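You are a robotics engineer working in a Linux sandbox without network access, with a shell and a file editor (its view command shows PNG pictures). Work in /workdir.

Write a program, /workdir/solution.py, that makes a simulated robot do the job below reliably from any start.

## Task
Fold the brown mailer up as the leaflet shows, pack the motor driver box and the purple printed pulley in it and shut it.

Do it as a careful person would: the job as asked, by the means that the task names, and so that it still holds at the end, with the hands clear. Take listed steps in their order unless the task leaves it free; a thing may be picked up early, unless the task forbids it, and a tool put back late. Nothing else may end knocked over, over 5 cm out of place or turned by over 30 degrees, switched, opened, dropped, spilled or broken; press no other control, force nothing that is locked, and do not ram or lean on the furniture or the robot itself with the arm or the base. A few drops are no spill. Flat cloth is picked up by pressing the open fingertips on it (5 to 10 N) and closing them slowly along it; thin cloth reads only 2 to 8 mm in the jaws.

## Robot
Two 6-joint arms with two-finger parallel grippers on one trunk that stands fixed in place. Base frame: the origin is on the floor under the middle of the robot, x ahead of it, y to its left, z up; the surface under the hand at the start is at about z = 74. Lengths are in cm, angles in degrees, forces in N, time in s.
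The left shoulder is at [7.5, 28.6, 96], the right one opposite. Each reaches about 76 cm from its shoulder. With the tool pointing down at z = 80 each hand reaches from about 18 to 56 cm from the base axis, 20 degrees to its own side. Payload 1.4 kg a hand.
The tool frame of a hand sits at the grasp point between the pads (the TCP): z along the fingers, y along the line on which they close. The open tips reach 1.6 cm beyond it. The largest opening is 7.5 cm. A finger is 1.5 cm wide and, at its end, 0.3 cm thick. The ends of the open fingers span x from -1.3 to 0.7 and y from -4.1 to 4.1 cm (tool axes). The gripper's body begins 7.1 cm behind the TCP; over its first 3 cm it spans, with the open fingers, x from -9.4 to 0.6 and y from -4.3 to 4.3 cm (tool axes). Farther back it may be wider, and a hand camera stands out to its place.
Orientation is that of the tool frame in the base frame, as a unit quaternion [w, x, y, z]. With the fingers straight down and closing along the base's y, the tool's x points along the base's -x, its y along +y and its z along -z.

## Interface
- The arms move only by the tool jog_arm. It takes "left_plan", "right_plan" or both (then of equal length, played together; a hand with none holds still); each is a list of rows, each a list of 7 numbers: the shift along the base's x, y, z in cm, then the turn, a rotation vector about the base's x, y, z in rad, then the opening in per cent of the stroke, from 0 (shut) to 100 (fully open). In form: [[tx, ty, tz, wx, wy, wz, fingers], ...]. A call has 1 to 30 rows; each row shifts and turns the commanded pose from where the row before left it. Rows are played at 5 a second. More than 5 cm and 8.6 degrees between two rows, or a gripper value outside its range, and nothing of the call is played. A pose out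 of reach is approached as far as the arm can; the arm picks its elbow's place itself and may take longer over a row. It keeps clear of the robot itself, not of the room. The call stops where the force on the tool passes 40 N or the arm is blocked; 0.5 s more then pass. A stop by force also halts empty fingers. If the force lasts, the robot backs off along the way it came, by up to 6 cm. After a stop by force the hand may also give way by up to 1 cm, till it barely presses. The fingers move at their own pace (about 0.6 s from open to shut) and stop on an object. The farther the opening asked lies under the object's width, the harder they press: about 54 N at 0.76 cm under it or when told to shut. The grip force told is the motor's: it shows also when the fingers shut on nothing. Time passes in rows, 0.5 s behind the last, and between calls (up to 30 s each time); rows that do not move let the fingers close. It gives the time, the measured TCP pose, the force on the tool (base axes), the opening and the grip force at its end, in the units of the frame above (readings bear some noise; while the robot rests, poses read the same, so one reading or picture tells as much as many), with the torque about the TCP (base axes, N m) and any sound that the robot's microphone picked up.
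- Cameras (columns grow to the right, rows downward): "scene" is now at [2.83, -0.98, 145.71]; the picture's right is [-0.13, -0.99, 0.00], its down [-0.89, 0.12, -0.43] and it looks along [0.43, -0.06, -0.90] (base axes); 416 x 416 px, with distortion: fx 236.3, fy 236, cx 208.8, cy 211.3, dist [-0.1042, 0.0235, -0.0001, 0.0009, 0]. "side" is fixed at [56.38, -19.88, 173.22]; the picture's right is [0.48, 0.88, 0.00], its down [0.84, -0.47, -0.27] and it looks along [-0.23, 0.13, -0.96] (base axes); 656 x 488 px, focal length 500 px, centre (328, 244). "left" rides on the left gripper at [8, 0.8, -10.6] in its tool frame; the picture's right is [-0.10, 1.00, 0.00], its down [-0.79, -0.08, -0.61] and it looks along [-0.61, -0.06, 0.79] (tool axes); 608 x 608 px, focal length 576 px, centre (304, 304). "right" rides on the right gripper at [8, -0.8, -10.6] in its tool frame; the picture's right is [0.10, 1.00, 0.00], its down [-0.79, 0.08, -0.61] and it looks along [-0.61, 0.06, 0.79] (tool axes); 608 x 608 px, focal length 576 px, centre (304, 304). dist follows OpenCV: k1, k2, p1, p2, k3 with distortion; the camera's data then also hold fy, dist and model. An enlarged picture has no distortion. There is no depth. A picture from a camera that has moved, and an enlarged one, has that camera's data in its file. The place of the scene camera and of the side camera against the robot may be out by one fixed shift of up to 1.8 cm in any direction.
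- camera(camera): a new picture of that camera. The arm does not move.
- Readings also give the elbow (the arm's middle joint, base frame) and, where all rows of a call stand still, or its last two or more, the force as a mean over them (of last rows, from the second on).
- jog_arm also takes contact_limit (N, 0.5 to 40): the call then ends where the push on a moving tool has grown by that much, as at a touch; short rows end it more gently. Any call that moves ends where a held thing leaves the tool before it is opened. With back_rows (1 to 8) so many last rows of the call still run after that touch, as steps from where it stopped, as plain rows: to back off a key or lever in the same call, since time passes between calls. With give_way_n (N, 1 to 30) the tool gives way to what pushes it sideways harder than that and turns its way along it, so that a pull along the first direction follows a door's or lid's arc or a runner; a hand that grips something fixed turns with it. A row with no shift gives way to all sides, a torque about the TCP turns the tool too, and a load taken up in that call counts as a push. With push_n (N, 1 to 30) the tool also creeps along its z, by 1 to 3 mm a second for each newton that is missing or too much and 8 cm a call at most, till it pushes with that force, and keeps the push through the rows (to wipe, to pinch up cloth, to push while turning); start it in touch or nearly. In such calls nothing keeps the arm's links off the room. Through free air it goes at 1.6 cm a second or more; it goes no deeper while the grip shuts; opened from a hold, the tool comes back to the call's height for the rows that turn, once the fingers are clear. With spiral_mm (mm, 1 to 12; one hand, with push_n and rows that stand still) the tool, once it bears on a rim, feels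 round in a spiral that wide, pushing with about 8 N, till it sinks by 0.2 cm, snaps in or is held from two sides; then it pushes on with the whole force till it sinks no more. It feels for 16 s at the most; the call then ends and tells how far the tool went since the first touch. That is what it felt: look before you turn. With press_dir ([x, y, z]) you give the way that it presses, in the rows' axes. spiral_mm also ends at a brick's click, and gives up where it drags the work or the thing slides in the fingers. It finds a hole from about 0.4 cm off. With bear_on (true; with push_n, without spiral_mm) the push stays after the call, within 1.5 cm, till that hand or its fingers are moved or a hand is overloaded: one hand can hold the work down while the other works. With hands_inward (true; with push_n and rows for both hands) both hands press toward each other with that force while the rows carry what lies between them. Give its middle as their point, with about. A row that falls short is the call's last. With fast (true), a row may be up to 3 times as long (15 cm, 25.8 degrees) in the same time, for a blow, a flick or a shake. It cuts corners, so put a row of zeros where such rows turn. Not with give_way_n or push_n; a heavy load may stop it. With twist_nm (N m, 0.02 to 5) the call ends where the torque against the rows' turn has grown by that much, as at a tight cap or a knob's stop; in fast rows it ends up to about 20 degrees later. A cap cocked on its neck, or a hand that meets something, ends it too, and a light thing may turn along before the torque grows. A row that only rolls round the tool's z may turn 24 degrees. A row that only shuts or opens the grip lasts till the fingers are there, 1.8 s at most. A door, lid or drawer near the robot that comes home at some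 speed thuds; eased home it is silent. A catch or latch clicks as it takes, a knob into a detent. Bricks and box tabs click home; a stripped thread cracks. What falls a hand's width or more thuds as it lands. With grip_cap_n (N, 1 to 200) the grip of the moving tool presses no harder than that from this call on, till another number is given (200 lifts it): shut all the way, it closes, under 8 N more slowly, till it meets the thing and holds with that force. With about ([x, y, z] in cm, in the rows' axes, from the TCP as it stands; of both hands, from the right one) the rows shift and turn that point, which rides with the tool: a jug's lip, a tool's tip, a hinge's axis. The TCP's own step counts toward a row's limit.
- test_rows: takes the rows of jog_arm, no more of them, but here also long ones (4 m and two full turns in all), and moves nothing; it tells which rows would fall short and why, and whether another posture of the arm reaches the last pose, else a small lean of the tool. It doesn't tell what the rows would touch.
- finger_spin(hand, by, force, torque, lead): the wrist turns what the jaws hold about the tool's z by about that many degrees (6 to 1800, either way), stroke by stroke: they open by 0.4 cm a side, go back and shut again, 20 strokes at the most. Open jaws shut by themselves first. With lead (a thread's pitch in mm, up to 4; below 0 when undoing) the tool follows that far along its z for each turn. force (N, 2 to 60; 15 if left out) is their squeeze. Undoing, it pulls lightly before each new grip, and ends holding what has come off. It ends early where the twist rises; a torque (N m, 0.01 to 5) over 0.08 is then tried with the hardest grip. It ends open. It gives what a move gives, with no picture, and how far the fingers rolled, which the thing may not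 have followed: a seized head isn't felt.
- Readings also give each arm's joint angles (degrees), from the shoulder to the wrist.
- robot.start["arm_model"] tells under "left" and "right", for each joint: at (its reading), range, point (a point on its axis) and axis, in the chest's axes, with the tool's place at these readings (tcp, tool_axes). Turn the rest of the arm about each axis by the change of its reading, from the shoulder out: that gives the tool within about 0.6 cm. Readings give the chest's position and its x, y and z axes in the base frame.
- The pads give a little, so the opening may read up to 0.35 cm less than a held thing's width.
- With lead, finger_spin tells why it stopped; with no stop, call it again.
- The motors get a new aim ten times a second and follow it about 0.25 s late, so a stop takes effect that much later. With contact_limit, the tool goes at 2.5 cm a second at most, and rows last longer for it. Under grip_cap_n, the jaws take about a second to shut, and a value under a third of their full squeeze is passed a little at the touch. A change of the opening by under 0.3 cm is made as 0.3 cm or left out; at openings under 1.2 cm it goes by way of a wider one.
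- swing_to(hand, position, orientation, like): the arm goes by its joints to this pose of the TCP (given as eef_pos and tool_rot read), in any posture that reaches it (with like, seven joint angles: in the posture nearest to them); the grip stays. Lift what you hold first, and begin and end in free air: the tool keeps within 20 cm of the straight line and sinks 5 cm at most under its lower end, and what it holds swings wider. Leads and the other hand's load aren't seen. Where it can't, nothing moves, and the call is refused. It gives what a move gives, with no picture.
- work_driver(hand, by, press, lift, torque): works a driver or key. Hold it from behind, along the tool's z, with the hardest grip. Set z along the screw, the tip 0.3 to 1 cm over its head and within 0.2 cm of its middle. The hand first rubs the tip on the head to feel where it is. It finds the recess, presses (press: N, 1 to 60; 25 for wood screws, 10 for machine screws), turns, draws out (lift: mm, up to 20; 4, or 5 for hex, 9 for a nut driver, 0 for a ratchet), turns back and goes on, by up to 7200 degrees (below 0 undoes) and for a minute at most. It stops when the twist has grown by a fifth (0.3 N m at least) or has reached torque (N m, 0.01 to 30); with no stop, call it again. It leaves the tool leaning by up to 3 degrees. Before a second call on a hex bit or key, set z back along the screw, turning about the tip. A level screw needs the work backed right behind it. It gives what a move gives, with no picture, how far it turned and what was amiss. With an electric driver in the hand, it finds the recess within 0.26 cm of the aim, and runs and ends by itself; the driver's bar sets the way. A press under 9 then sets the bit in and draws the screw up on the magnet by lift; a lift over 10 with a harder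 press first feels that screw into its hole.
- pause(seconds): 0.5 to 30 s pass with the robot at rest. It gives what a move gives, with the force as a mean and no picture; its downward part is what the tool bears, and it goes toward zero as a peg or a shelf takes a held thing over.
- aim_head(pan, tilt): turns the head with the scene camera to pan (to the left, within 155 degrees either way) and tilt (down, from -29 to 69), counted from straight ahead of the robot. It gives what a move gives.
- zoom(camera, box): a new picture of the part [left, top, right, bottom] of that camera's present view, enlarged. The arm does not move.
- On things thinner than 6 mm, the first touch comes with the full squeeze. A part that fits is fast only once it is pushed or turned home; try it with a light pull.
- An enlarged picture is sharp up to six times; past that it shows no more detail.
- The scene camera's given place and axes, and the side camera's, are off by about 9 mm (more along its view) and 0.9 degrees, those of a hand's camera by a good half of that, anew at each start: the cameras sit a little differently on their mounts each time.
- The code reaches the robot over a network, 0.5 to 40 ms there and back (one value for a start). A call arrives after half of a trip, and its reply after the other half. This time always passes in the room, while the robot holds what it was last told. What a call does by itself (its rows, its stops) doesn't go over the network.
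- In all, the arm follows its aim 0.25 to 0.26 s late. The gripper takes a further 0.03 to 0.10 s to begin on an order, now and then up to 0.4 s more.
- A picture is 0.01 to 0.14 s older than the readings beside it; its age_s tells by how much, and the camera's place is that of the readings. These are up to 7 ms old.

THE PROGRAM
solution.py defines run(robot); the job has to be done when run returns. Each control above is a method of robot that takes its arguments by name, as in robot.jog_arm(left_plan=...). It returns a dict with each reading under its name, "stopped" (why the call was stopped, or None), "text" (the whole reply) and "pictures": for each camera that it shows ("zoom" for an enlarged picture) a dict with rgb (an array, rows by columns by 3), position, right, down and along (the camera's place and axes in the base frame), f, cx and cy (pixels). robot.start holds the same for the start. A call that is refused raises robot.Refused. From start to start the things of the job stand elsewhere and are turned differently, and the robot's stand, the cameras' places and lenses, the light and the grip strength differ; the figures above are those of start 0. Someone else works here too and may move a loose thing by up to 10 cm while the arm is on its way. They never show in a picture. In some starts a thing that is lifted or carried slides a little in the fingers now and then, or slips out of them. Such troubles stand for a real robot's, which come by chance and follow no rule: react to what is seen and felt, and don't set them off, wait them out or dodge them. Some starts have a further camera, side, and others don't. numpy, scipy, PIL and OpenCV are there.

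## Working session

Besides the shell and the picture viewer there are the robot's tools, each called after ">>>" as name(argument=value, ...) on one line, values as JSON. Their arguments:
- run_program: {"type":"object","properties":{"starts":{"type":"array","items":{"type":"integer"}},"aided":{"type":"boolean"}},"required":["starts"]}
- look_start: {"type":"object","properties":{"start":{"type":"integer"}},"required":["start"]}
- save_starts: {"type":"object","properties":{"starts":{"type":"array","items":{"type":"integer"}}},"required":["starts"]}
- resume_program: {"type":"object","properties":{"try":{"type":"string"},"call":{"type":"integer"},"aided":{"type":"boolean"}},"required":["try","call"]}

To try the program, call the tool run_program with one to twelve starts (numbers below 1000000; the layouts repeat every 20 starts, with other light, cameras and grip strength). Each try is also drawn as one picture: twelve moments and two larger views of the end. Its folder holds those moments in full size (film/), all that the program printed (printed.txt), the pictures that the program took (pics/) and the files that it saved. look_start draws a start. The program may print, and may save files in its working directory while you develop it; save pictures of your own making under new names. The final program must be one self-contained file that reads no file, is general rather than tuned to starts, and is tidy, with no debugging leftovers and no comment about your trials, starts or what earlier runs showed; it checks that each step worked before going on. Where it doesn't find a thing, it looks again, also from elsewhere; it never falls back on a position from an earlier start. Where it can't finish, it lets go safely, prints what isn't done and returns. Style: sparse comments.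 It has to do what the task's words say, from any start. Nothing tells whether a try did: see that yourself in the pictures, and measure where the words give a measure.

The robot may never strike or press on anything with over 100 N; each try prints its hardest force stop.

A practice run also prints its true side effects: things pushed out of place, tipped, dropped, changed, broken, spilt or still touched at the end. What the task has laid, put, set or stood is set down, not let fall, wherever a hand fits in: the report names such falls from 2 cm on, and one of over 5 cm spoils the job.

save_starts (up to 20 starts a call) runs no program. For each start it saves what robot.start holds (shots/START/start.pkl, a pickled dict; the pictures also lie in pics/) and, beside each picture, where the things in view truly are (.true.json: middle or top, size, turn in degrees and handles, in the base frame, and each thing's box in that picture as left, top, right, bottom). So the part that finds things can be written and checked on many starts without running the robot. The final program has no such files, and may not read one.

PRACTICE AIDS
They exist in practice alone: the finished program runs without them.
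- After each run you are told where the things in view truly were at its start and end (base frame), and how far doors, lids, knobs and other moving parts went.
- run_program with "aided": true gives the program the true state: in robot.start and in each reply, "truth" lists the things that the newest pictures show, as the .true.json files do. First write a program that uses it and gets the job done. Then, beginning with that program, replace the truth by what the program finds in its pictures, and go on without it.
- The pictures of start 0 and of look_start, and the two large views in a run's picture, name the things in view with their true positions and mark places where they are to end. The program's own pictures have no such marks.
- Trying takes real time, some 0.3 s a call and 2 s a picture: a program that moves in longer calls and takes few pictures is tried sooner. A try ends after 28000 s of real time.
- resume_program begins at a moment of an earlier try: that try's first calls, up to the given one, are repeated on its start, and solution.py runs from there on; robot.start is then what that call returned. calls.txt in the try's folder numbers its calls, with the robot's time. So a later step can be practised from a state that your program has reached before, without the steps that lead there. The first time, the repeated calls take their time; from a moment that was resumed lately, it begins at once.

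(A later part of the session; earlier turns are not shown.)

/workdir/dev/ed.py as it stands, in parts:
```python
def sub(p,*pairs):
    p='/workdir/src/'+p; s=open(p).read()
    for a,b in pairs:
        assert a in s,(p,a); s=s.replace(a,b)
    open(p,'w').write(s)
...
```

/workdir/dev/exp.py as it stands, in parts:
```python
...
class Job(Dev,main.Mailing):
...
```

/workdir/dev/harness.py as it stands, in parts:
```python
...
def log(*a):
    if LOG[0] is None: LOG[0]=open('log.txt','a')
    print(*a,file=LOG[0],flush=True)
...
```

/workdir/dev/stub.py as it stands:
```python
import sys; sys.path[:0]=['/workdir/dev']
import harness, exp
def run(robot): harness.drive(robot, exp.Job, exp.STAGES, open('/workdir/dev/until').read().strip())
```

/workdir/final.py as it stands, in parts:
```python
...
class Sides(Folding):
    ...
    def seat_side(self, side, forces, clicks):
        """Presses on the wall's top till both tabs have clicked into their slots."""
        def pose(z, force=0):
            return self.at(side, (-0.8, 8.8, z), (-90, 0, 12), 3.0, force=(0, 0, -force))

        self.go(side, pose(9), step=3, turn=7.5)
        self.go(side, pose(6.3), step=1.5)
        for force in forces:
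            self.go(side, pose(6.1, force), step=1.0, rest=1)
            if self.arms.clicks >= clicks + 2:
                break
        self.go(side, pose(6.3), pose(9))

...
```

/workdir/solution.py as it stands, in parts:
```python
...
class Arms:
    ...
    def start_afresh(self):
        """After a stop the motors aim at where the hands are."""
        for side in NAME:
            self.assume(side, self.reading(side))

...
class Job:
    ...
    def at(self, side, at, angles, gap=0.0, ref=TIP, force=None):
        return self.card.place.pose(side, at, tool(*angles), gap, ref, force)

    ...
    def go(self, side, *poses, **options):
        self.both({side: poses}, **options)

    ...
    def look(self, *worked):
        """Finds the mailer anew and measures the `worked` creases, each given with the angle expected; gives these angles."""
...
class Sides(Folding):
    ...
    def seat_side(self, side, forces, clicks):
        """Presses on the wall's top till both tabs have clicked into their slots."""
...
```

>>> resume_program(try="120_start242", call=184, aided=true)

```text
start 242: the program ran to its end; ended at 272 s after 1 calls; force stops 0; side effects: post box front is still touched; post box right side is still touched; post box right inner is still touched; picture: runs/124_start242/film.png
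truly, at the start (base frame, cm): brown mailer middle [35.9, -9.9, 74.1], turned -90.0 degrees; motor driver box middle [43.6, 28.6, 74.9], turned 94.0 degrees; brown mailer inside top [36.3, -9.9, 74.3], turned -90.0 degrees; purple printed pulley middle [47.7, -35.5, 74.8], turned 162.0 degrees; brown mailer right wall top middle [35.9, -25.5, 74.1], turned to 0.0 degrees (shut 90.0, open 0.0); brown mailer right inner wall middle [35.9, -28.7, 74.1], turned to 0.0 degrees (shut 90.0, open 0.0); brown mailer right outer wall middle [35.9, -22.2, 74.1], turned to -0.0 degrees (shut 90.0, open 0.0); brown mailer right front ear middle [27.7, -21.2, 74.1], turned to -0.0 degrees (shut 90.0, open 0.0); brown mailer right back ear middle [44.1, -21.3, 74.1], turned to 0.0 degrees (shut 90.0, open 0.0); brown mailer left front ear middle [27.8, 1.5, 74.1], turned to -0.0 degrees (shut 90.0, open 0.0); brown mailer front wall middle [27.6, -9.9, 74.1], turned to 0.0 degrees (shut 90.0, open 0.0); brown mailer left wall top middle [36.0, 5.7, 74.1], turned to 0.0 degrees (shut 90.0, open 0.0); brown mailer left inner wall middle [36.0, 8.9, 74.1], turned to 0.0 degrees (shut 90.0, open 0.0); brown mailer left outer wall middle [36.0, 2.4, 74.1], turned to -0.0 degrees (shut 90.0, open 0.0); brown mailer right lid wing middle [52.5, -20.3, 74.1], turned to 0.0 degrees (shut 90.0, open 0.0); brown mailer back wall middle [44.3, -9.9, 74.1], turned to -0.0 degrees (shut 90.0, open 0.0)
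truly, at the end (base frame, cm): brown mailer middle [37.6, -3.4, 74.1], turned -89.0 degrees; motor driver box middle [43.6, 28.6, 74.9], turned 94.0 degrees; brown mailer inside top [37.9, -3.4, 74.3], turned -89.0 degrees; purple printed pulley middle [47.7, -35.5, 74.8], turned 162.0 degrees; brown mailer right front ear middle [34.6, -12.5, 77.1], turned to 90.0 degrees (shut 90.0, open 0.0); brown mailer right outer wall middle [37.8, -12.7, 77.1], turned to 90.4 degrees (shut 90.0, open 0.0); brown mailer right inner wall middle [37.8, -12.1, 77.3], turned to 101.2 degrees (shut 90.0, open 0.0); brown mailer right wall top middle [37.8, -12.4, 80.1], turned to 79.2 degrees (shut 90.0, open 0.0); brown mailer left front ear middle [31.8, 7.8, 77.0], turned to 1.3 degrees (shut 90.0, open 0.0); brown mailer right back ear middle [41.1, -12.3, 77.2], turned to 90.0 degrees (shut 90.0, open 0.0); brown mailer front wall middle [32.0, -3.6, 77.1], turned to 87.2 degrees (shut 90.0, open 0.0); brown mailer left outer wall middle [37.2, 8.9, 74.2], turned to 0.8 degrees (shut 90.0, open 0.0); brown mailer left wall top middle [37.2, 12.2, 74.2], turned to 1.3 degrees (shut 90.0, open 0.0); brown mailer back wall middle [43.3, -3.3, 77.1], turned to 84.1 degrees (shut 90.0, open 0.0); brown mailer right lid wing middle [44.2, -13.6, 85.3], turned to 1.3 degrees (shut 90.0, open 0.0); brown mailer left back ear middle [43.6, 8.0, 76.9], turned to -16.3 degrees (shut 90.0, open 0.0)
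truly, parts that move: brown mailer right wall top turns from 90 (shut) to 0 (open) degrees: 0 at the start, 0 to 91.6 on the way, 79.2 at the end; brown mailer right inner wall turns from 90 (shut) to 0 (open) degrees: 0 at the start, 0 to 114.7 on the way, 101.2 at the end; brown mailer right outer wall turns from 90 (shut) to 0 (open) degrees: -0 at the start, -0.4 to 90.4 on the way, 90.4 at the end; brown mailer right front ear turns from 90 (shut) to 0 (open) degrees: -0 at the start, -0 to 162.8 on the way, 90 at the end; brown mailer right back ear turns from 90 (shut) to 0 (open) degrees: 0 at the start, -47.2 to 155.6 on the way, 90 at the end; brown mailer left front ear turns from 90 (shut) to 0 (open) degrees: -0 at the start, -0 to 1.4 on the way, 1.3 at the end; brown mailer front wall turns from 90 (shut) to 0 (open) degrees: 0 at the start, 0 to 88.6 on the way, 87.2 at the end; brown mailer left wall top turns from 90 (shut) to 0 (open) degrees: 0 at the start, -0.2 to 4.2 on the way, 1.3 at the end
[] None 0.97 [35.29, -11.74, 76.4] [1.0, 1.3, 14.2]
[('right front ear', 90.0), ('right outer wall', 90.4), ('right inner wall', 101.2), ('right wall top', 79.2), ('right back ear', 90.0), ('front wall', 87.2), ('back wall', 84.1), ('right lid wing', 1.3)]
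```

```bash
cd /workdir; cp final.py solution.py; cmp solution.py dev/final_run119.py && echo restored
```

```text
restored
```

```bash
cd /workdir/dev; cp exp_base.py exp.py; cat >> exp.py <<'E'

def tops(s,tag):
    r=s.robot.camera(camera='scene'); import harness
    harness.log('TOPS',tag,*[f"{t['name'][13:]}={t['now']}" for t in r['truth'] if 'right' in t['name'] and any(w in t['name'] for w in('wall top','inner'))])
def probe(s):
    side=s.holder; s.arms.start_afresh(); s.look(); tops(s,'before')
    for v,pitch,forces in ((8.8,0,(10,18)),(8.8,0,(15,26)),(8.8,-8,(15,26)),(8.4,0,(15,26))):
        pose=lambda z,force=0: s.at(side,(-0.8,v,z),(-90,0,pitch),3.0,force=(0,0,-force))
        s.go(side,pose(9),step=3,turn=7.5); s.go(side,pose(6.3))
        for f in forces: s.go(side,pose(6.1,f),step=1.0,rest=1)
        s.go(side,pose(6.3),pose(9)); s.go(side,s.at(side,(-3,22,12),(0,0,20),7.5),step=4,turn=7.5); tops(s,(v,pitch,forces)); s.look()
Job.probe=probe
STAGES=STAGES[:STAGES.index('lock2')+1]+['probe']
E
cp stub.py ../solution.py
```

```text
(no output)
```

>>> resume_program(try="120_start242", call=250, aided=true)

```text
start 242: the program ran to its end; ended at 425 s after 35 calls; force stops 0; side effects: none; picture: runs/125_start242/film.png
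truly, at the start (base frame, cm): brown mailer middle [35.9, -9.9, 74.1], turned -90.0 degrees; motor driver box middle [43.6, 28.6, 74.9], turned 94.0 degrees; brown mailer inside top [36.3, -9.9, 74.3], turned -90.0 degrees; purple printed pulley middle [47.7, -35.5, 74.8], turned 162.0 degrees; brown mailer right wall top middle [35.9, -25.5, 74.1], turned to 0.0 degrees (shut 90.0, open 0.0); brown mailer right inner wall middle [35.9, -28.7, 74.1], turned to 0.0 degrees (shut 90.0, open 0.0); brown mailer right outer wall middle [35.9, -22.2, 74.1], turned to -0.0 degrees (shut 90.0, open 0.0); brown mailer right front ear middle [27.7, -21.2, 74.1], turned to -0.0 degrees (shut 90.0, open 0.0); brown mailer right back ear middle [44.1, -21.3, 74.1], turned to 0.0 degrees (shut 90.0, open 0.0); brown mailer left front ear middle [27.8, 1.5, 74.1], turned to -0.0 degrees (shut 90.0, open 0.0); brown mailer front wall middle [27.6, -9.9, 74.1], turned to 0.0 degrees (shut 90.0, open 0.0); brown mailer left wall top middle [36.0, 5.7, 74.1], turned to 0.0 degrees (shut 90.0, open 0.0); brown mailer left inner wall middle [36.0, 8.9, 74.1], turned to 0.0 degrees (shut 90.0, open 0.0); brown mailer left outer wall middle [36.0, 2.4, 74.1], turned to -0.0 degrees (shut 90.0, open 0.0); brown mailer right lid wing middle [52.5, -20.3, 74.1], turned to 0.0 degrees (shut 90.0, open 0.0); brown mailer back wall middle [44.3, -9.9, 74.1], turned to -0.0 degrees (shut 90.0, open 0.0)
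truly, at the end (base frame, cm): brown mailer middle [39.2, -3.5, 74.1], turned -82.0 degrees; motor driver box middle [43.6, 28.6, 74.9], turned 94.0 degrees; brown mailer inside top [39.6, -3.4, 74.3], turned -82.0 degrees; purple printed pulley middle [47.7, -35.5, 74.8], turned 162.0 degrees; brown mailer left lid wing middle [43.1, 7.6, 85.3], turned to 0.1 degrees (shut 90.0, open 0.0); brown mailer left wall top middle [37.8, 5.4, 80.1], turned to 80.5 degrees (shut 90.0, open 0.0); brown mailer right lid wing middle [46.1, -12.9, 85.3], turned to 1.3 degrees (shut 90.0, open 0.0); brown mailer right wall top middle [40.5, -12.4, 80.1], turned to 81.5 degrees (shut 90.0, open 0.0); brown mailer left outer wall middle [37.8, 5.8, 77.1], turned to 89.6 degrees (shut 90.0, open 0.0); brown mailer left inner wall middle [37.9, 5.1, 77.3], turned to 98.7 degrees (shut 90.0, open 0.0); brown mailer right outer wall middle [40.5, -12.7, 77.1], turned to 89.6 degrees (shut 90.0, open 0.0); brown mailer right inner wall middle [40.4, -12.0, 77.3], turned to 97.7 degrees (shut 90.0, open 0.0); brown mailer lid middle [44.7, -2.7, 85.3], turned to -0.4 degrees (shut 90.0, open 0.0); brown mailer tuck flap middle [44.8, -2.6, 93.1], turned to 0.1 degrees (shut 90.0, open 0.0); brown mailer front wall middle [33.8, -4.3, 77.1], turned to 89.4 degrees (shut 90.0, open 0.0); brown mailer back wall middle [44.5, -2.7, 77.1], turned to 89.4 degrees (shut 90.0, open 0.0)
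truly, parts that move: brown mailer right wall top turns from 90 (shut) to 0 (open) degrees: 0 at the start, 0 to 81.9 on the way, 81.5 at the end; brown mailer right inner wall turns from 90 (shut) to 0 (open) degrees: 0 at the start, 0 to 102.9 on the way, 97.7 at the end; brown mailer right outer wall turns from 90 (shut) to 0 (open) degrees: -0 at the start, -0 to 90.4 on the way, 89.6 at the end; brown mailer right front ear turns from 90 (shut) to 0 (open) degrees: -0 at the start, -0 to -0 on the way, -0 at the end; brown mailer right back ear turns from 90 (shut) to 0 (open) degrees: 0 at the start, 0 to 0 on the way, 0 at the end; brown mailer left front ear turns from 90 (shut) to 0 (open) degrees: -0 at the start, -0 to -0 on the way, -0 at the end; brown mailer front wall turns from 90 (shut) to 0 (open) degrees: 0 at the start, 0 to 89.4 on the way, 89.4 at the end; brown mailer left wall top turns from 90 (shut) to 0 (open) degrees: 0 at the start, 0 to 80.5 on the way, 80.5 at the end
```

```bash
cd /workdir; cp final.py solution.py; cmp solution.py dev/final_run119.py && echo restored; d=$(ls -d runs/125*); grep -E 'TOPS|FAIL|!!|F[-0-9]+,[-0-9]+,[12][0-9] ' $d/log.txt | cut -c1-150
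```

```text
restored
TOPS before right wall top=76.2 right inner wall=102.9
   !! 251 ['the right forearm leant on something, up to 5 N']
   !! 252 ['the right forearm leant on something, up to 4 N']
252 probe35: | r -0.9,-8.4,6.1 e2.7,0.8,3.6 r2,-6,-1 F-1,-0,15 w2.8 f+/Router0.2@0 f+/Rtop*@0 f+/Rinner*@-0 f-/Router0.2@0 f-/Rtop*@0 f-/Rinner*@0
   !! 253 ['the right forearm leant on something, up to 4 N']
TOPS (8.8, 0, (10, 18)) right wall top=76.3 right inner wall=102.8
   !! 259 ['the right forearm leant on something, up to 4 N']
259 probe35: | r -1.2,-8.6,6.1 e2.2,0.8,3.1 r2,-5,-1 F-3,-2,10 w3.0 f+/Router0.1@0 f+/Rtop*@0 f+/Rinner*@0 f-/Router0.1@0 f-/Rtop*@0 f-/Rinner*@-0
   !! 260 ['the right forearm leant on something, up to 15 N']
260 probe35: Rtop=79 | r -1.2,-8.5,6.0 e3.8,1.1,5.0 r2,-9,-1 F-4,-3,15 w3.0 f+/Router*@0 f+/Rtop*@0 f+/Rinner*@0 f-/Rfear0.3@0 f-/Router0.1@0 f-/Rtop*
   !! 261 ['the right forearm leant on something, up to 15 N']
TOPS (8.8, 0, (15, 26)) right wall top=79.2 right inner wall=100.0
   !! 267 ['the right forearm leant on something, up to 11 N']
   !! 268 ['the right forearm leant on something, up to 15 N']
   !! 269 ['the right forearm leant on something, up to 15 N']
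TOPS (8.8, -8, (15, 26)) right wall top=79.2 right inner wall=100.0
   !! 275 ['the right forearm leant on something, up to 7 N']
275 probe35: | r -0.9,-8.1,6.1 e2.6,0.6,3.3 r1,-5,-1 F-1,0,12 w3.0 f+/Rtop*@0 f+/Rinner*@-0 f-/Rtop*@0 f-/Rinner*@0
   !! 276 ['the right forearm leant on something, up to 12 N']
276 probe35: Rtop=82 | r -1.0,-8.0,5.9 e4.3,0.9,5.3 r1,-10,-1 F-1,-1,18 w3.0 f+/Rtop*@0 f+/Rinner*@0 f-/Rtop*@0 f-/Rinner*@0
   !! 277 ['the right forearm leant on something, up to 12 N']
TOPS (8.4, 0, (15, 26)) right wall top=81.5 right inner wall=97.7
```

```bash
cd /workdir/dev; grep -c leant ../runs/122_start242/log.txt ../runs/121_start24?/log.txt; grep -h -B1 -A1 leant ../runs/121_start24?/log.txt | cut -c1-110 | head -12
sed -i 's/for v,pitch,forces in .*/for v,pitch,forces in ((8.6,7,(10,18)),(8.6,7,(12,26)),(8.4,7,(12,26))):/; s/(-0.8,v,z)/(-2.2,v,z)/' exp.py; cp stub.py ../solution.py
```

```text
../runs/122_start242/log.txt:0
../runs/121_start242/log.txt:0
../runs/121_start246/log.txt:0
```

>>> resume_program(try="120_start242", call=250, aided=true)

```text
start 242: the program ran to its end; ended at 412 s after 27 calls; force stops 0; side effects: none; picture: runs/126_start242/film.png
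truly, at the start (base frame, cm): brown mailer middle [35.9, -9.9, 74.1], turned -90.0 degrees; motor driver box middle [43.6, 28.6, 74.9], turned 94.0 degrees; brown mailer inside top [36.3, -9.9, 74.3], turned -90.0 degrees; purple printed pulley middle [47.7, -35.5, 74.8], turned 162.0 degrees; brown mailer right wall top middle [35.9, -25.5, 74.1], turned to 0.0 degrees (shut 90.0, open 0.0); brown mailer right inner wall middle [35.9, -28.7, 74.1], turned to 0.0 degrees (shut 90.0, open 0.0); brown mailer right outer wall middle [35.9, -22.2, 74.1], turned to -0.0 degrees (shut 90.0, open 0.0); brown mailer right front ear middle [27.7, -21.2, 74.1], turned to -0.0 degrees (shut 90.0, open 0.0); brown mailer right back ear middle [44.1, -21.3, 74.1], turned to 0.0 degrees (shut 90.0, open 0.0); brown mailer left front ear middle [27.8, 1.5, 74.1], turned to -0.0 degrees (shut 90.0, open 0.0); brown mailer front wall middle [27.6, -9.9, 74.1], turned to 0.0 degrees (shut 90.0, open 0.0); brown mailer left wall top middle [36.0, 5.7, 74.1], turned to 0.0 degrees (shut 90.0, open 0.0); brown mailer left inner wall middle [36.0, 8.9, 74.1], turned to 0.0 degrees (shut 90.0, open 0.0); brown mailer left outer wall middle [36.0, 2.4, 74.1], turned to -0.0 degrees (shut 90.0, open 0.0); brown mailer right lid wing middle [52.5, -20.3, 74.1], turned to 0.0 degrees (shut 90.0, open 0.0); brown mailer back wall middle [44.3, -9.9, 74.1], turned to -0.0 degrees (shut 90.0, open 0.0)
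truly, at the end (base frame, cm): brown mailer middle [38.4, -3.9, 74.1], turned -88.0 degrees; motor driver box middle [43.6, 28.6, 74.9], turned 94.0 degrees; brown mailer inside top [38.8, -3.8, 74.3], turned -88.0 degrees; purple printed pulley middle [47.7, -35.5, 74.8], turned 162.0 degrees; brown mailer right lid wing middle [44.2, -14.0, 85.3], turned to 1.3 degrees (shut 90.0, open 0.0); brown mailer left lid wing middle [43.4, 6.7, 85.3], turned to 0.1 degrees (shut 90.0, open 0.0); brown mailer left wall top middle [38.0, 5.2, 80.1], turned to 80.5 degrees (shut 90.0, open 0.0); brown mailer right wall top middle [38.8, -12.9, 80.1], turned to 83.3 degrees (shut 90.0, open 0.0); brown mailer left outer wall middle [38.0, 5.5, 77.1], turned to 89.6 degrees (shut 90.0, open 0.0); brown mailer right outer wall middle [38.8, -13.2, 77.1], turned to 89.6 degrees (shut 90.0, open 0.0); brown mailer left inner wall middle [38.0, 4.8, 77.3], turned to 98.7 degrees (shut 90.0, open 0.0); brown mailer right inner wall middle [38.7, -12.5, 77.2], turned to 96.0 degrees (shut 90.0, open 0.0); brown mailer lid middle [43.9, -3.6, 85.3], turned to 0.4 degrees (shut 90.0, open 0.0); brown mailer tuck flap middle [43.9, -3.6, 93.1], turned to 0.1 degrees (shut 90.0, open 0.0); brown mailer front wall middle [33.0, -4.1, 77.1], turned to 89.4 degrees (shut 90.0, open 0.0); brown mailer back wall middle [43.8, -3.6, 77.1], turned to 89.4 degrees (shut 90.0, open 0.0)
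truly, parts that move: brown mailer right wall top turns from 90 (shut) to 0 (open) degrees: 0 at the start, 0 to 84.4 on the way, 83.3 at the end; brown mailer right inner wall turns from 90 (shut) to 0 (open) degrees: 0 at the start, 0 to 102.9 on the way, 96 at the end; brown mailer right outer wall turns from 90 (shut) to 0 (open) degrees: -0 at the start, -0 to 89.8 on the way, 89.6 at the end; brown mailer right front ear turns from 90 (shut) to 0 (open) degrees: -0 at the start, -0 to -0 on the way, -0 at the end; brown mailer right back ear turns from 90 (shut) to 0 (open) degrees: 0 at the start, 0 to 0 on the way, 0 at the end; brown mailer left front ear turns from 90 (shut) to 0 (open) degrees: -0 at the start, -0 to -0 on the way, -0 at the end; brown mailer front wall turns from 90 (shut) to 0 (open) degrees: 0 at the start, 0 to 89.4 on the way, 89.4 at the end; brown mailer left wall top turns from 90 (shut) to 0 (open) degrees: 0 at the start, 0 to 80.5 on the way, 80.5 at the end
```

```bash
cd /workdir; cp final.py solution.py; cmp solution.py dev/final_run119.py && echo restored; d=$(ls -d runs/126*); grep -E 'TOPS|FAIL|!!|F[-0-9]+,[-0-9]+,[12][0-9] ' $d/log.txt | cut -c1-150
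```

```text
restored
TOPS before right wall top=76.2 right inner wall=102.9
252 probe35: Rinner=98 Rtop=83 | r -2.3,-8.6,6.1 e2.8,1.2,3.2 r2,-6,-1 F-1,-1,16 w3.0 f+/Router*@0 f+/Rtop*@0 f+/Rinner*@-0 f-/Rfear0.3@0 f-/Router*@0
TOPS (8.6, 7, (10, 18)) right wall top=82.2 right inner wall=97.1
259 probe35: | r -2.2,-8.7,6.1 e2.0,0.7,2.2 r2,-4,-1 F0,1,11 w3.0 f+/Router*@0 f+/Rtop*@0 f+/Rinner*@0 f-/Router0.0@0 f-/Rtop*@0 f-/Rinner*@0
260 probe35: | r -2.3,-8.6,5.9 e4.0,1.7,4.4 r3,-9,-0 F-1,1,24 w3.0 f+/Router*@0 f+/Rtop*@0 f+/Rinner*@0 f-/Rfear0.2@0 f-/Router*@0 f-/Rtop*@0 f-/Rinne
TOPS (8.6, 7, (12, 26)) right wall top=82.3 right inner wall=96.9
267 probe35: | r -2.4,-8.4,6.1 e1.8,0.7,2.3 r2,-4,-1 F-1,0,11 w3.0 f+/Router0.1@0 f+/Rtop*@0 f+/Rinner*@-0 f-/Router0.2@0 f-/Rtop*@0 f-/Rinner*@0
268 probe35: | r -2.4,-8.5,5.9 e3.9,1.6,4.4 r3,-9,-1 F-1,0,23 w3.0 f+/Router0.1@0 f+/Rtop*@0 f+/Rinner*@0 f-/Rfear0.2@0 f-/Router0.1@0 f-/Rtop*@0 f-/R
TOPS (8.4, 7, (12, 26)) right wall top=83.3 right inner wall=96.0
```

```bash
cd /workdir/dev; rm -f force_ck; cp exp_base.py exp.py; python3 - <<'E'
from ed import *
sub('sides.py',("return self.at(side, (-0.8, 8.8, z), (-90, 0, 12), 3.0, force=(0, 0, -force))","return self.at(side, (-2.2, 8.6, z), (-90, 0, 7), 3.0, force=(0, 0, -force))"),
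    ("Presses on the wall's top till both tabs have clicked into their slots.","Presses on the inner edge of the wall's top till both tabs have clicked into their slots."))
E
python3 build.py; cp ../final.py ../solution.py; diff final_run119.py ../solution.py
```

```text
lines 1850 longest 147 unused ['run']
twice []
1342c1342
<         """Presses on the wall's top till both tabs have clicked into their slots."""
---
>         """Presses on the inner edge of the wall's top till both tabs have clicked into their slots."""
1344c1344
<             return self.at(side, (-0.8, 8.8, z), (-90, 0, 12), 3.0, force=(0, 0, -force))
---
>             return self.at(side, (-2.2, 8.6, z), (-90, 0, 7), 3.0, force=(0, 0, -force))
```

>>> run_program(starts=[250,251,253,255,256,258,262,264,266,269])

```text
start 250: the program ran to its end; ended at 595 s after 406 calls; force stops 0; side effects: none; picture: runs/127_start250/film.png
truly, at the start (base frame, cm): brown mailer middle [23.6, -8.5, 74.1], turned -93.0 degrees; motor driver box middle [36.0, 23.1, 74.9], turned -75.0 degrees; brown mailer inside top [24.0, -8.5, 74.3], turned -93.0 degrees; purple printed pulley middle [39.0, -37.5, 74.8], turned -175.0 degrees; brown mailer left outer wall middle [24.1, 3.8, 74.1], turned to -0.0 degrees (shut 90.0, open 0.0); brown mailer left back ear middle [32.3, 2.5, 74.1], turned to 0.0 degrees (shut 90.0, open 0.0); brown mailer left wall top middle [24.3, 7.1, 74.1], turned to 0.0 degrees (shut 90.0, open 0.0); brown mailer right inner wall middle [22.7, -27.2, 74.1], turned to 0.0 degrees (shut 90.0, open 0.0); brown mailer right wall top middle [22.9, -24.0, 74.1], turned to 0.0 degrees (shut 90.0, open 0.0); brown mailer left inner wall middle [24.4, 10.3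, 74.1], turned to 0.0 degrees (shut 90.0, open 0.0); brown mailer right back ear middle [31.3, -20.2, 74.1], turned to 0.0 degrees (shut 90.0, open 0.0); brown mailer right outer wall middle [23.0, -20.7, 74.1], turned to -0.0 degrees (shut 90.0, open 0.0); brown mailer left front ear middle [15.9, 3.3, 74.1], turned to -0.0 degrees (shut 90.0, open 0.0); brown mailer left lid wing middle [40.6, 1.1, 74.1], turned to 0.0 degrees (shut 90.0, open 0.0); brown mailer back wall middle [31.9, -8.8, 74.1], turned to -0.0 degrees (shut 90.0, open 0.0); brown mailer right lid wing middle [39.7, -19.6, 74.1], turned to 0.0 degrees (shut 90.0, open 0.0)
truly, at the end (base frame, cm): brown mailer middle [33.9, -0.6, 74.1], turned -93.0 degrees; motor driver box middle [35.3, 3.4, 75.2], turned -3.0 degrees; brown mailer inside top [34.3, -0.6, 74.3], turned -93.0 degrees; purple printed pulley middle [34.1, -3.9, 75.1], turned -163.0 degrees; napkin middle [49.6, 38.8, 76.2], its own corners [[39.9, 40.8, 75.0], [44.1, 30.5, 74.1], [46.6, 31.9, 74.1], [60.3, 48.3, 74.1]], 23% lying open; brown mailer left wall top middle [34.3, 8.4, 80.1], turned to 80.5 degrees (shut 90.0, open 0.0); brown mailer right wall top middle [33.5, -9.6, 80.1], turned to 84.3 degrees (shut 90.0, open 0.0); teal t-shirt middle [51.9, -57.0, 77.5], its own corners (two of the hem, then the upper outer ends) [[43.8, -56.6, 74.2], [51.4, -54.7, 74.1], [53.5, -66.9, 74.1], [45.8, -49.7, 74.3]], the middle of its top edge [61.1, -62.3, 74.2], 17% lying open; brown mailer left front ear middle [31.3, 8.5, 77.0], turned to 89.5 degrees (shut 90.0, open 0.0); brown mailer left outer wall middle [34.3, 8.7, 77.1], turned to 89.6 degrees (shut 90.0, open 0.0); brown mailer right front ear middle [30.4, -9.5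, 77.0], turned to 89.5 degrees (shut 90.0, open 0.0); brown mailer right outer wall middle [33.5, -10.0, 77.1], turned to 89.6 degrees (shut 90.0, open 0.0); brown mailer left inner wall middle [34.3, 8.0, 77.3], turned to 98.7 degrees (shut 90.0, open 0.0); brown mailer left lid wing middle [34.4, 7.6, 77.7], turned to 89.0 degrees (shut 90.0, open 0.0); brown mailer right inner wall middle [33.5, -9.3, 77.2], turned to 94.9 degrees (shut 90.0, open 0.0); brown mailer right lid wing middle [33.6, -8.9, 77.7], turned to 89.0 degrees (shut 90.0, open 0.0)
truly, parts that move: brown mailer left outer wall turns from 90 (shut) to 0 (open) degrees: -0 at the start, -0 to 90.4 on the way, 89.6 at the end; brown mailer left back ear turns from 90 (shut) to 0 (open) degrees: 0 at the start, -48.5 to 155.7 on the way, 89.5 at the end; brown mailer left wall top turns from 90 (shut) to 0 (open) degrees: 0 at the start, -0.1 to 99.5 on the way, 80.5 at the end; brown mailer right inner wall turns from 90 (shut) to 0 (open) degrees: 0 at the start, 0 to 109.8 on the way, 94.9 at the end; brown mailer right wall top turns from 90 (shut) to 0 (open) degrees: 0 at the start, 0 to 99.4 on the way, 84.3 at the end; brown mailer left inner wall turns from 90 (shut) to 0 (open) degrees: 0 at the start, 0 to 112 on the way, 98.7 at the end; brown mailer right back ear turns from 90 (shut) to 0 (open) degrees: 0 at the start, -48.5 to 157 on the way, 89.5 at the end; brown mailer right outer wall turns from 90 (shut) to 0 (open) degrees: -0 at the start, -0.4 to 90.4 on the way, 89.6 at the end
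The mailer is folded, packed and shut.

start 251: the program ran to its end; ended at 546 s after 392 calls; force stops 0; side effects: none; picture: runs/127_start251/film.png
truly, at the start (base frame, cm): brown mailer middle [37.0, -3.9, 74.1], turned -88.0 degrees; motor driver box middle [46.5, 21.1, 74.9], turned -7.0 degrees; brown mailer inside top [37.3, -3.9, 74.3], turned -88.0 degrees; purple printed pulley middle [51.3, -31.1, 74.8], turned 153.0 degrees; teal t-shirt middle [61.9, -52.0, 77.5], its own corners (two of the hem, then the upper outer ends) [[53.8, -51.5, 74.2], [61.4, -49.7, 74.1], [63.5, -61.8, 74.1], [55.8, -44.7, 74.3]], the middle of its top edge [71.1, -57.3, 74.2], 17% lying open; napkin middle [59.6, 43.8, 76.2], its own corners [[49.9, 45.8, 75.0], [54.1, 35.5, 74.1], [56.6, 37.0, 74.1], [70.3, 53.4, 74.1]], 23% lying open; brown mailer left inner wall middle [36.4, 14.9, 74.1], turned to 0.0 degrees (shut 90.0, open 0.0); brown mailer right inner wall middle [37.5, -22.7, 74.1], turned to 0.0 degrees (shut 90.0, open 0.0); brown mailer left wall top middle [36.5, 11.7, 74.1], turned to 0.0 degrees (shut 90.0, open 0.0); brown mailer right wall top middle [37.4, -19.5, 74.1], turned to 0.0 degrees (shut 90.0, open 0.0); brown mailer left outer wall middle [36.6, 8.4, 74.1], turned to -0.0 degrees (shut 90.0, open 0.0); brown mailer left front ear middle [28.4, 7.2, 74.1], turned to -0.0 degrees (shut 90.0, open 0.0); brown mailer right outer wall middle [37.3, -16.2, 74.1], turned to -0.0 degrees (shut 90.0, open 0.0); brown mailer right front ear middle [29.1, -15.5, 74.1], turned to -0.0 degrees (shut 90.0, open 0.0)
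truly, at the end (base frame, cm): brown mailer middle [34.7, -0.2, 74.1], turned -90.0 degrees; motor driver box middle [35.7, 3.5, 75.2], turned 0.0 degrees; brown mailer inside top [35.1, -0.2, 74.3], turned -90.0 degrees; purple printed pulley middle [35.0, -3.6, 75.1], turned 153.0 degrees; brown mailer left wall top middle [34.7, 8.8, 80.1], turned to 80.8 degrees (shut 90.0, open 0.0); brown mailer right wall top middle [34.7, -9.2, 80.1], turned to 82.7 degrees (shut 90.0, open 0.0); brown mailer left front ear middle [31.6, 8.8, 77.0], turned to 89.5 degrees (shut 90.0, open 0.0); brown mailer right front ear middle [31.7, -9.2, 77.0], turned to 89.5 degrees (shut 90.0, open 0.0); brown mailer left outer wall middle [34.7, 9.2, 77.1], turned to 89.6 degrees (shut 90.0, open 0.0); brown mailer right outer wall middle [34.7, -9.5, 77.1], turned to 89.6 degrees (shut 90.0, open 0.0); brown mailer left inner wall middle [34.7, 8.4, 77.3], turned to 98.4 degrees (shut 90.0, open 0.0); brown mailer right inner wall middle [34.7, -8.8, 77.2], turned to 96.5 degrees (shut 90.0, open 0.0); brown mailer left lid wing middle [34.8, 8.0, 77.7], turned to 89.0 degrees (shut 90.0, open 0.0); brown mailer right lid wing middle [34.8, -8.4, 77.7], turned to 89.9 degrees (shut 90.0, open 0.0); brown mailer left back ear middle [37.6, 8.8, 76.9], turned to 89.5 degrees (shut 90.0, open 0.0); brown mailer right back ear middle [37.7, -9.2, 76.9], turned to 89.5 degrees (shut 90.0, open 0.0)
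truly, parts that move: brown mailer left inner wall turns from 90 (shut) to 0 (open) degrees: 0 at the start, 0 to 110.1 on the way, 98.4 at the end; brown mailer right inner wall turns from 90 (shut) to 0 (open) degrees: 0 at the start, 0 to 111.3 on the way, 96.5 at the end; brown mailer left wall top turns from 90 (shut) to 0 (open) degrees: 0 at the start, -0.2 to 99.5 on the way, 80.8 at the end; brown mailer right wall top turns from 90 (shut) to 0 (open) degrees: 0 at the start, 0 to 99.2 on the way, 82.7 at the end; brown mailer left outer wall turns from 90 (shut) to 0 (open) degrees: -0 at the start, -0 to 90.4 on the way, 89.6 at the end; brown mailer left front ear turns from 90 (shut) to 0 (open) degrees: -0 at the start, -0 to 162.7 on the way, 89.5 at the end; brown mailer right outer wall turns from 90 (shut) to 0 (open) degrees: -0 at the start, -0.4 to 90.4 on the way, 89.6 at the end; brown mailer right front ear turns from 90 (shut) to 0 (open) degrees: -0 at the start, -0 to 161.4 on the way, 89.5 at the end
The mailer is folded, packed and shut.

start 253: the program ran to its end; ended at 336 s after 211 calls; force stops 0; side effects: none; picture: runs/127_start253/film.png
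truly, at the start (base frame, cm): brown mailer middle [36.7, -3.3, 74.1], turned -75.0 degrees; motor driver box middle [48.5, 26.4, 74.9], turned -156.0 degrees; brown mailer inside top [37.1, -3.2, 74.3], turned -75.0 degrees; purple printed pulley middle [49.4, -30.6, 74.8], turned 177.0 degrees; teal t-shirt middle [61.9, -47.0, 77.5], its own corners (two of the hem, then the upper outer ends) [[53.8, -46.6, 74.2], [61.4, -44.7, 74.1], [63.5, -56.9, 74.1], [55.8, -39.7, 74.3]], the middle of its top edge [71.1, -52.3, 74.2], 17% lying open; brown mailer right inner wall middle [41.5, -21.5, 74.1], turned to 0.0 degrees (shut 90.0, open 0.0); brown mailer left inner wall middle [32.0, 14.9, 74.1], turned to 0.0 degrees (shut 90.0, open 0.0); napkin middle [59.6, 48.8, 76.2], its own corners [[49.9, 50.8, 75.0], [54.1, 40.5, 74.1], [56.6, 41.9, 74.1], [70.3, 58.3, 74.1]], 23% lying open; brown mailer right wall top middle [40.7, -18.4, 74.1], turned to 0.0 degrees (shut 90.0, open 0.0); brown mailer right front ear middle [31.7, -16.4, 74.1], turned to -0.0 degrees (shut 90.0, open 0.0); brown mailer left wall top middle [32.8, 11.8, 74.1], turned to 0.0 degrees (shut 90.0, open 0.0); brown mailer right outer wall middle [39.8, -15.2, 74.1], turned to -0.0 degrees (shut 90.0, open 0.0)
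truly, at the end (base frame, cm): brown mailer middle [40.5, -1.7, 74.1], turned -94.0 degrees; motor driver box middle [48.5, 26.4, 74.9], turned -156.0 degrees; brown mailer inside top [40.9, -1.7, 74.3], turned -94.0 degrees; purple printed pulley middle [49.4, -30.6, 74.8], turned 177.0 degrees; brown mailer right inner wall middle [39.2, -20.4, 74.2], turned to -0.0 degrees (shut 90.0, open 0.0); brown mailer left inner wall middle [41.8, 17.1, 74.2], turned to 0.2 degrees (shut 90.0, open 0.0); brown mailer right wall top middle [39.5, -17.2, 74.2], turned to 0.1 degrees (shut 90.0, open 0.0); brown mailer left front ear middle [34.2, 10.2, 76.3], turned to 1.2 degrees (shut 90.0, open 0.0); brown mailer left wall top middle [41.6, 13.9, 74.2], turned to -0.2 degrees (shut 90.0, open 0.0); brown mailer right front ear middle [34.4, -10.9, 77.8], turned to 73.4 degrees (shut 90.0, open 0.0); brown mailer right outer wall middle [39.7, -13.9, 74.2], turned to 0.3 degrees (shut 90.0, open 0.0); napkin middle [59.6, 48.8, 76.2], its own corners [[49.9, 50.8, 75.0], [54.1, 40.5, 74.1], [56.6, 41.9, 74.1], [70.3, 58.3, 74.1]], 23% lying open; brown mailer right lid wing middle [47.9, -12.6, 85.0], turned to -3.0 degrees (shut 90.0, open 0.0); brown mailer left outer wall middle [41.4, 10.6, 74.2], turned to 0.3 degrees (shut 90.0, open 0.0); brown mailer right back ear middle [45.9, -13.4, 76.9], turned to -0.1 degrees (shut 90.0, open 0.0); brown mailer left lid wing middle [49.2, 8.1, 85.0], turned to 0.2 degrees (shut 90.0, open 0.0)
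truly, parts that move: brown mailer right inner wall turns from 90 (shut) to 0 (open) degrees: 0 at the start, 0 to 0 on the way, -0 at the end; brown mailer left inner wall turns from 90 (shut) to 0 (open) degrees: 0 at the start, 0 to 1.9 on the way, 0.2 at the end; brown mailer right wall top turns from 90 (shut) to 0 (open) degrees: 0 at the start, 0 to 0.1 on the way, 0.1 at the end; brown mailer right front ear turns from 90 (shut) to 0 (open) degrees: -0 at the start, -0.1 to 144.7 on the way, 73.4 at the end; brown mailer left wall top turns from 90 (shut) to 0 (open) degrees: 0 at the start, -0.2 to 1.8 on the way, -0.2 at the end; brown mailer right outer wall turns from 90 (shut) to 0 (open) degrees: -0 at the start, -0.1 to 2.4 on the way, 0.3 at the end; brown mailer left outer wall turns from 90 (shut) to 0 (open) degrees: -0 at the start, -0.2 to 2.5 on the way, 0.3 at the end; brown mailer left back ear turns from 90 (shut) to 0 (open) degrees: 0 at the start, -11.2 to 0.1 on the way, -0.7 at the end
Stopped: the right ears would not stay folded. Not done: fold and lock the first side wall; fold and lock the second side wall; pack the motor driver box; pack the purple printed pulley; shut the mailer.

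start 255: the program ran to its end; ended at 596 s after 409 calls; force stops 0; side effects: none; picture: runs/127_start255/film.png
truly, at the start (base frame, cm): brown mailer middle [39.2, -10.5, 74.1], turned -90.0 degrees; motor driver box middle [55.6, 24.6, 74.9], turned -13.0 degrees; brown mailer inside top [39.6, -10.5, 74.3], turned -90.0 degrees; purple printed pulley middle [57.1, -39.5, 74.8], turned 163.0 degrees; brown mailer right inner wall middle [39.2, -29.3, 74.1], turned to 0.0 degrees (shut 90.0, open 0.0); brown mailer right wall top middle [39.2, -26.0, 74.1], turned to 0.0 degrees (shut 90.0, open 0.0); brown mailer right front ear middle [31.0, -21.8, 74.1], turned to -0.0 degrees (shut 90.0, open 0.0); brown mailer right outer wall middle [39.2, -22.8, 74.1], turned to -0.0 degrees (shut 90.0, open 0.0); napkin middle [64.6, 38.8, 76.2], its own corners [[54.9, 40.8, 75.0], [59.1, 30.5, 74.1], [61.6, 31.9, 74.1], [75.3, 48.3, 74.1]], 23% lying open; brown mailer left inner wall middle [39.2, 8.4, 74.1], turned to 0.0 degrees (shut 90.0, open 0.0); teal t-shirt middle [66.9, -57.0, 77.5], its own corners (two of the hem, then the upper outer ends) [[58.8, -56.6, 74.2], [66.4, -54.8, 74.1], [68.5, -66.9, 74.1], [60.8, -49.7, 74.3]], the middle of its top edge [76.1, -62.3, 74.2], 17% lying open; brown mailer left wall top middle [39.2, 5.1, 74.1], turned to 0.0 degrees (shut 90.0, open 0.0)
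truly, at the end (base frame, cm): brown mailer middle [34.6, 0.0, 74.1], turned -88.0 degrees; motor driver box middle [35.6, 4.0, 75.2], turned 2.0 degrees; brown mailer inside top [35.0, 0.0, 74.3], turned -88.0 degrees; purple printed pulley middle [35.3, -3.4, 75.1], turned 179.0 degrees; brown mailer right wall top middle [34.9, -9.1, 80.1], turned to 84.9 degrees (shut 90.0, open 0.0); brown mailer left wall top middle [34.3, 9.0, 80.1], turned to 80.0 degrees (shut 90.0, open 0.0); brown mailer right front ear middle [31.8, -9.2, 77.0], turned to 89.5 degrees (shut 90.0, open 0.0); brown mailer right outer wall middle [34.9, -9.4, 77.1], turned to 89.5 degrees (shut 90.0, open 0.0); brown mailer left outer wall middle [34.2, 9.3, 77.1], turned to 89.6 degrees (shut 90.0, open 0.0); brown mailer left front ear middle [31.2, 8.9, 77.0], turned to 89.5 degrees (shut 90.0, open 0.0); brown mailer right inner wall middle [34.9, -8.7, 77.2], turned to 94.4 degrees (shut 90.0, open 0.0); brown mailer right lid wing middle [34.9, -8.3, 77.7], turned to 89.0 degrees (shut 90.0, open 0.0); brown mailer left inner wall middle [34.3, 8.6, 77.3], turned to 99.2 degrees (shut 90.0, open 0.0); brown mailer left lid wing middle [34.4, 8.2, 77.7], turned to 89.0 degrees (shut 90.0, open 0.0); brown mailer right back ear middle [37.8, -9.0, 76.9], turned to 89.5 degrees (shut 90.0, open 0.0); brown mailer left back ear middle [37.2, 9.1, 76.9], turned to 89.5 degrees (shut 90.0, open 0.0)
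truly, parts that move: brown mailer right inner wall turns from 90 (shut) to 0 (open) degrees: 0 at the start, 0 to 111.6 on the way, 94.4 at the end; brown mailer right wall top turns from 90 (shut) to 0 (open) degrees: 0 at the start, 0 to 95.6 on the way, 84.9 at the end; brown mailer right front ear turns from 90 (shut) to 0 (open) degrees: -0 at the start, -0 to 162.8 on the way, 89.5 at the end; brown mailer right outer wall turns from 90 (shut) to 0 (open) degrees: -0 at the start, -0.5 to 90.4 on the way, 89.5 at the end; brown mailer left inner wall turns from 90 (shut) to 0 (open) degrees: 0 at the start, 0 to 111.2 on the way, 99.2 at the end; brown mailer left wall top turns from 90 (shut) to 0 (open) degrees: 0 at the start, -0.1 to 99.6 on the way, 80 at the end; brown mailer right back ear turns from 90 (shut) to 0 (open) degrees: 0 at the start, -46.2 to 157.5 on the way, 89.5 at the end; brown mailer front wall turns from 90 (shut) to 0 (open) degrees: 0 at the start, 0 to 89.7 on the way, 89.3 at the end
The mailer is folded, packed and shut.

start 256: the program ran to its end; ended at 547 s after 386 calls; force stops 0; side effects: none; picture: runs/127_start256/film.png
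truly, at the start (base frame, cm): brown mailer middle [34.7, 5.8, 74.1], turned -69.0 degrees; motor driver box middle [45.6, 35.2, 74.9], turned 73.0 degrees; brown mailer inside top [35.0, 5.9, 74.3], turned -69.0 degrees; purple printed pulley middle [45.8, -22.9, 74.8], turned -166.0 degrees; teal t-shirt middle [56.9, -42.0, 77.5], its own corners (two of the hem, then the upper outer ends) [[48.8, -41.6, 74.2], [56.4, -39.7, 74.1], [58.5, -51.9, 74.1], [50.8, -34.7, 74.3]], the middle of its top edge [66.1, -47.3, 74.2], 17% lying open; brown mailer left inner wall middle [28.0, 23.4, 74.1], turned to 0.0 degrees (shut 90.0, open 0.0); napkin middle [54.6, 53.8, 76.2], its own corners [[44.9, 55.8, 75.0], [49.1, 45.5, 74.1], [51.6, 46.9, 74.1], [65.3, 63.3, 74.1]], 23% lying open; brown mailer left wall top middle [29.1, 20.3, 74.1], turned to 0.0 degrees (shut 90.0, open 0.0); brown mailer right inner wall middle [41.3, -11.8, 74.1], turned to 0.0 degrees (shut 90.0, open 0.0); brown mailer right front ear middle [31.0, -7.8, 74.1], turned to -0.0 degrees (shut 90.0, open 0.0); brown mailer left outer wall middle [30.3, 17.3, 74.1], turned to -0.0 degrees (shut 90.0, open 0.0); brown mailer left back ear middle [38.3, 19.3, 74.1], turned to 0.0 degrees (shut 90.0, open 0.0); brown mailer right wall top middle [40.2, -8.8, 74.1], turned to 0.0 degrees (shut 90.0, open 0.0)
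truly, at the end (base frame, cm): brown mailer middle [32.6, 0.5, 74.1], turned -87.0 degrees; motor driver box middle [33.4, 3.8, 75.2], turned 1.0 degrees; brown mailer inside top [33.0, 0.5, 74.3], turned -87.0 degrees; purple printed pulley middle [33.0, -3.3, 75.1], turned 178.0 degrees; teal t-shirt middle [56.9, -42.0, 77.5], its own corners (two of the hem, then the upper outer ends) [[48.8, -41.6, 74.2], [56.4, -39.7, 74.1], [58.5, -51.9, 74.1], [50.8, -34.7, 74.3]], the middle of its top edge [66.1, -47.3, 74.2], 17% lying open; brown mailer right wall top middle [33.0, -8.5, 80.1], turned to 79.9 degrees (shut 90.0, open 0.0); brown mailer left wall top middle [32.1, 9.5, 80.1], turned to 84.1 degrees (shut 90.0, open 0.0); brown mailer right front ear middle [30.0, -8.7, 77.0], turned to 89.5 degrees (shut 90.0, open 0.0); brown mailer left outer wall middle [32.1, 9.8, 77.1], turned to 89.6 degrees (shut 90.0, open 0.0); brown mailer right outer wall middle [33.0, -8.9, 77.1], turned to 89.6 degrees (shut 90.0, open 0.0); brown mailer left front ear middle [29.0, 9.3, 77.0], turned to 89.5 degrees (shut 90.0, open 0.0); brown mailer right inner wall middle [33.0, -8.1, 77.3], turned to 99.3 degrees (shut 90.0, open 0.0); brown mailer left inner wall middle [32.1, 9.1, 77.2], turned to 95.1 degrees (shut 90.0, open 0.0); brown mailer left lid wing middle [32.2, 8.7, 77.7], turned to 89.0 degrees (shut 90.0, open 0.0); brown mailer right lid wing middle [33.1, -7.7, 77.7], turned to 89.0 degrees (shut 90.0, open 0.0); brown mailer left back ear middle [35.1, 9.6, 76.9], turned to 89.5 degrees (shut 90.0, open 0.0)
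truly, parts that move: brown mailer left inner wall turns from 90 (shut) to 0 (open) degrees: 0 at the start, 0 to 110.4 on the way, 95.1 at the end; brown mailer left wall top turns from 90 (shut) to 0 (open) degrees: 0 at the start, 0 to 98.8 on the way, 84.1 at the end; brown mailer right inner wall turns from 90 (shut) to 0 (open) degrees: 0 at the start, 0 to 110.9 on the way, 99.3 at the end; brown mailer right front ear turns from 90 (shut) to 0 (open) degrees: -0 at the start, -0 to 162.5 on the way, 89.5 at the end; brown mailer left outer wall turns from 90 (shut) to 0 (open) degrees: -0 at the start, -0.5 to 90.4 on the way, 89.6 at the end; brown mailer left back ear turns from 90 (shut) to 0 (open) degrees: 0 at the start, -48.1 to 155.3 on the way, 89.5 at the end; brown mailer right wall top turns from 90 (shut) to 0 (open) degrees: 0 at the start, -0.2 to 99.6 on the way, 79.9 at the end; brown mailer left lid wing turns from 90 (shut) to 0 (open) degrees: 0 at the start, -17.7 to 165.4 on the way, 89 at the end
The mailer is folded, packed and shut.

start 258: the program ran to its end; ended at 571 s after 402 calls; force stops 0; side effects: none; picture: runs/127_start258/film.png
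truly, at the start (base frame, cm): brown mailer middle [32.0, -2.1, 74.1], turned -119.0 degrees; motor driver box middle [41.3, 27.0, 74.9], turned -141.0 degrees; brown mailer inside top [32.3, -2.3, 74.3], turned -119.0 degrees; purple printed pulley middle [44.2, -35.9, 74.8], turned -170.0 degrees; brown mailer left front ear middle [30.4, 11.8, 74.1], turned to -0.0 degrees (shut 90.0, open 0.0); brown mailer left outer wall middle [38.0, 8.6, 74.1], turned to -0.0 degrees (shut 90.0, open 0.0); brown mailer left wall top middle [39.6, 11.5, 74.1], turned to 0.0 degrees (shut 90.0, open 0.0); brown mailer left inner wall middle [41.2, 14.3, 74.1], turned to 0.0 degrees (shut 90.0, open 0.0); brown mailer front wall middle [24.7, 2.0, 74.1], turned to 0.0 degrees (shut 90.0, open 0.0); brown mailer left back ear middle [44.7, 3.8, 74.1], turned to 0.0 degrees (shut 90.0, open 0.0); brown mailer back wall middle [39.3, -6.2, 74.1], turned to -0.0 degrees (shut 90.0, open 0.0); brown mailer right front ear middle [19.2, -8.0, 74.1], turned to -0.0 degrees (shut 90.0, open 0.0); brown mailer left lid wing middle [51.5, -1.2, 74.1], turned to 0.0 degrees (shut 90.0, open 0.0); brown mailer right outer wall middle [25.9, -12.8, 74.1], turned to -0.0 degrees (shut 90.0, open 0.0); brown mailer lid middle [46.4, -10.2, 74.1], turned to -0.0 degrees (shut 90.0, open 0.0); brown mailer right back ear middle [33.6, -16.0, 74.1], turned to 0.0 degrees (shut 90.0, open 0.0)
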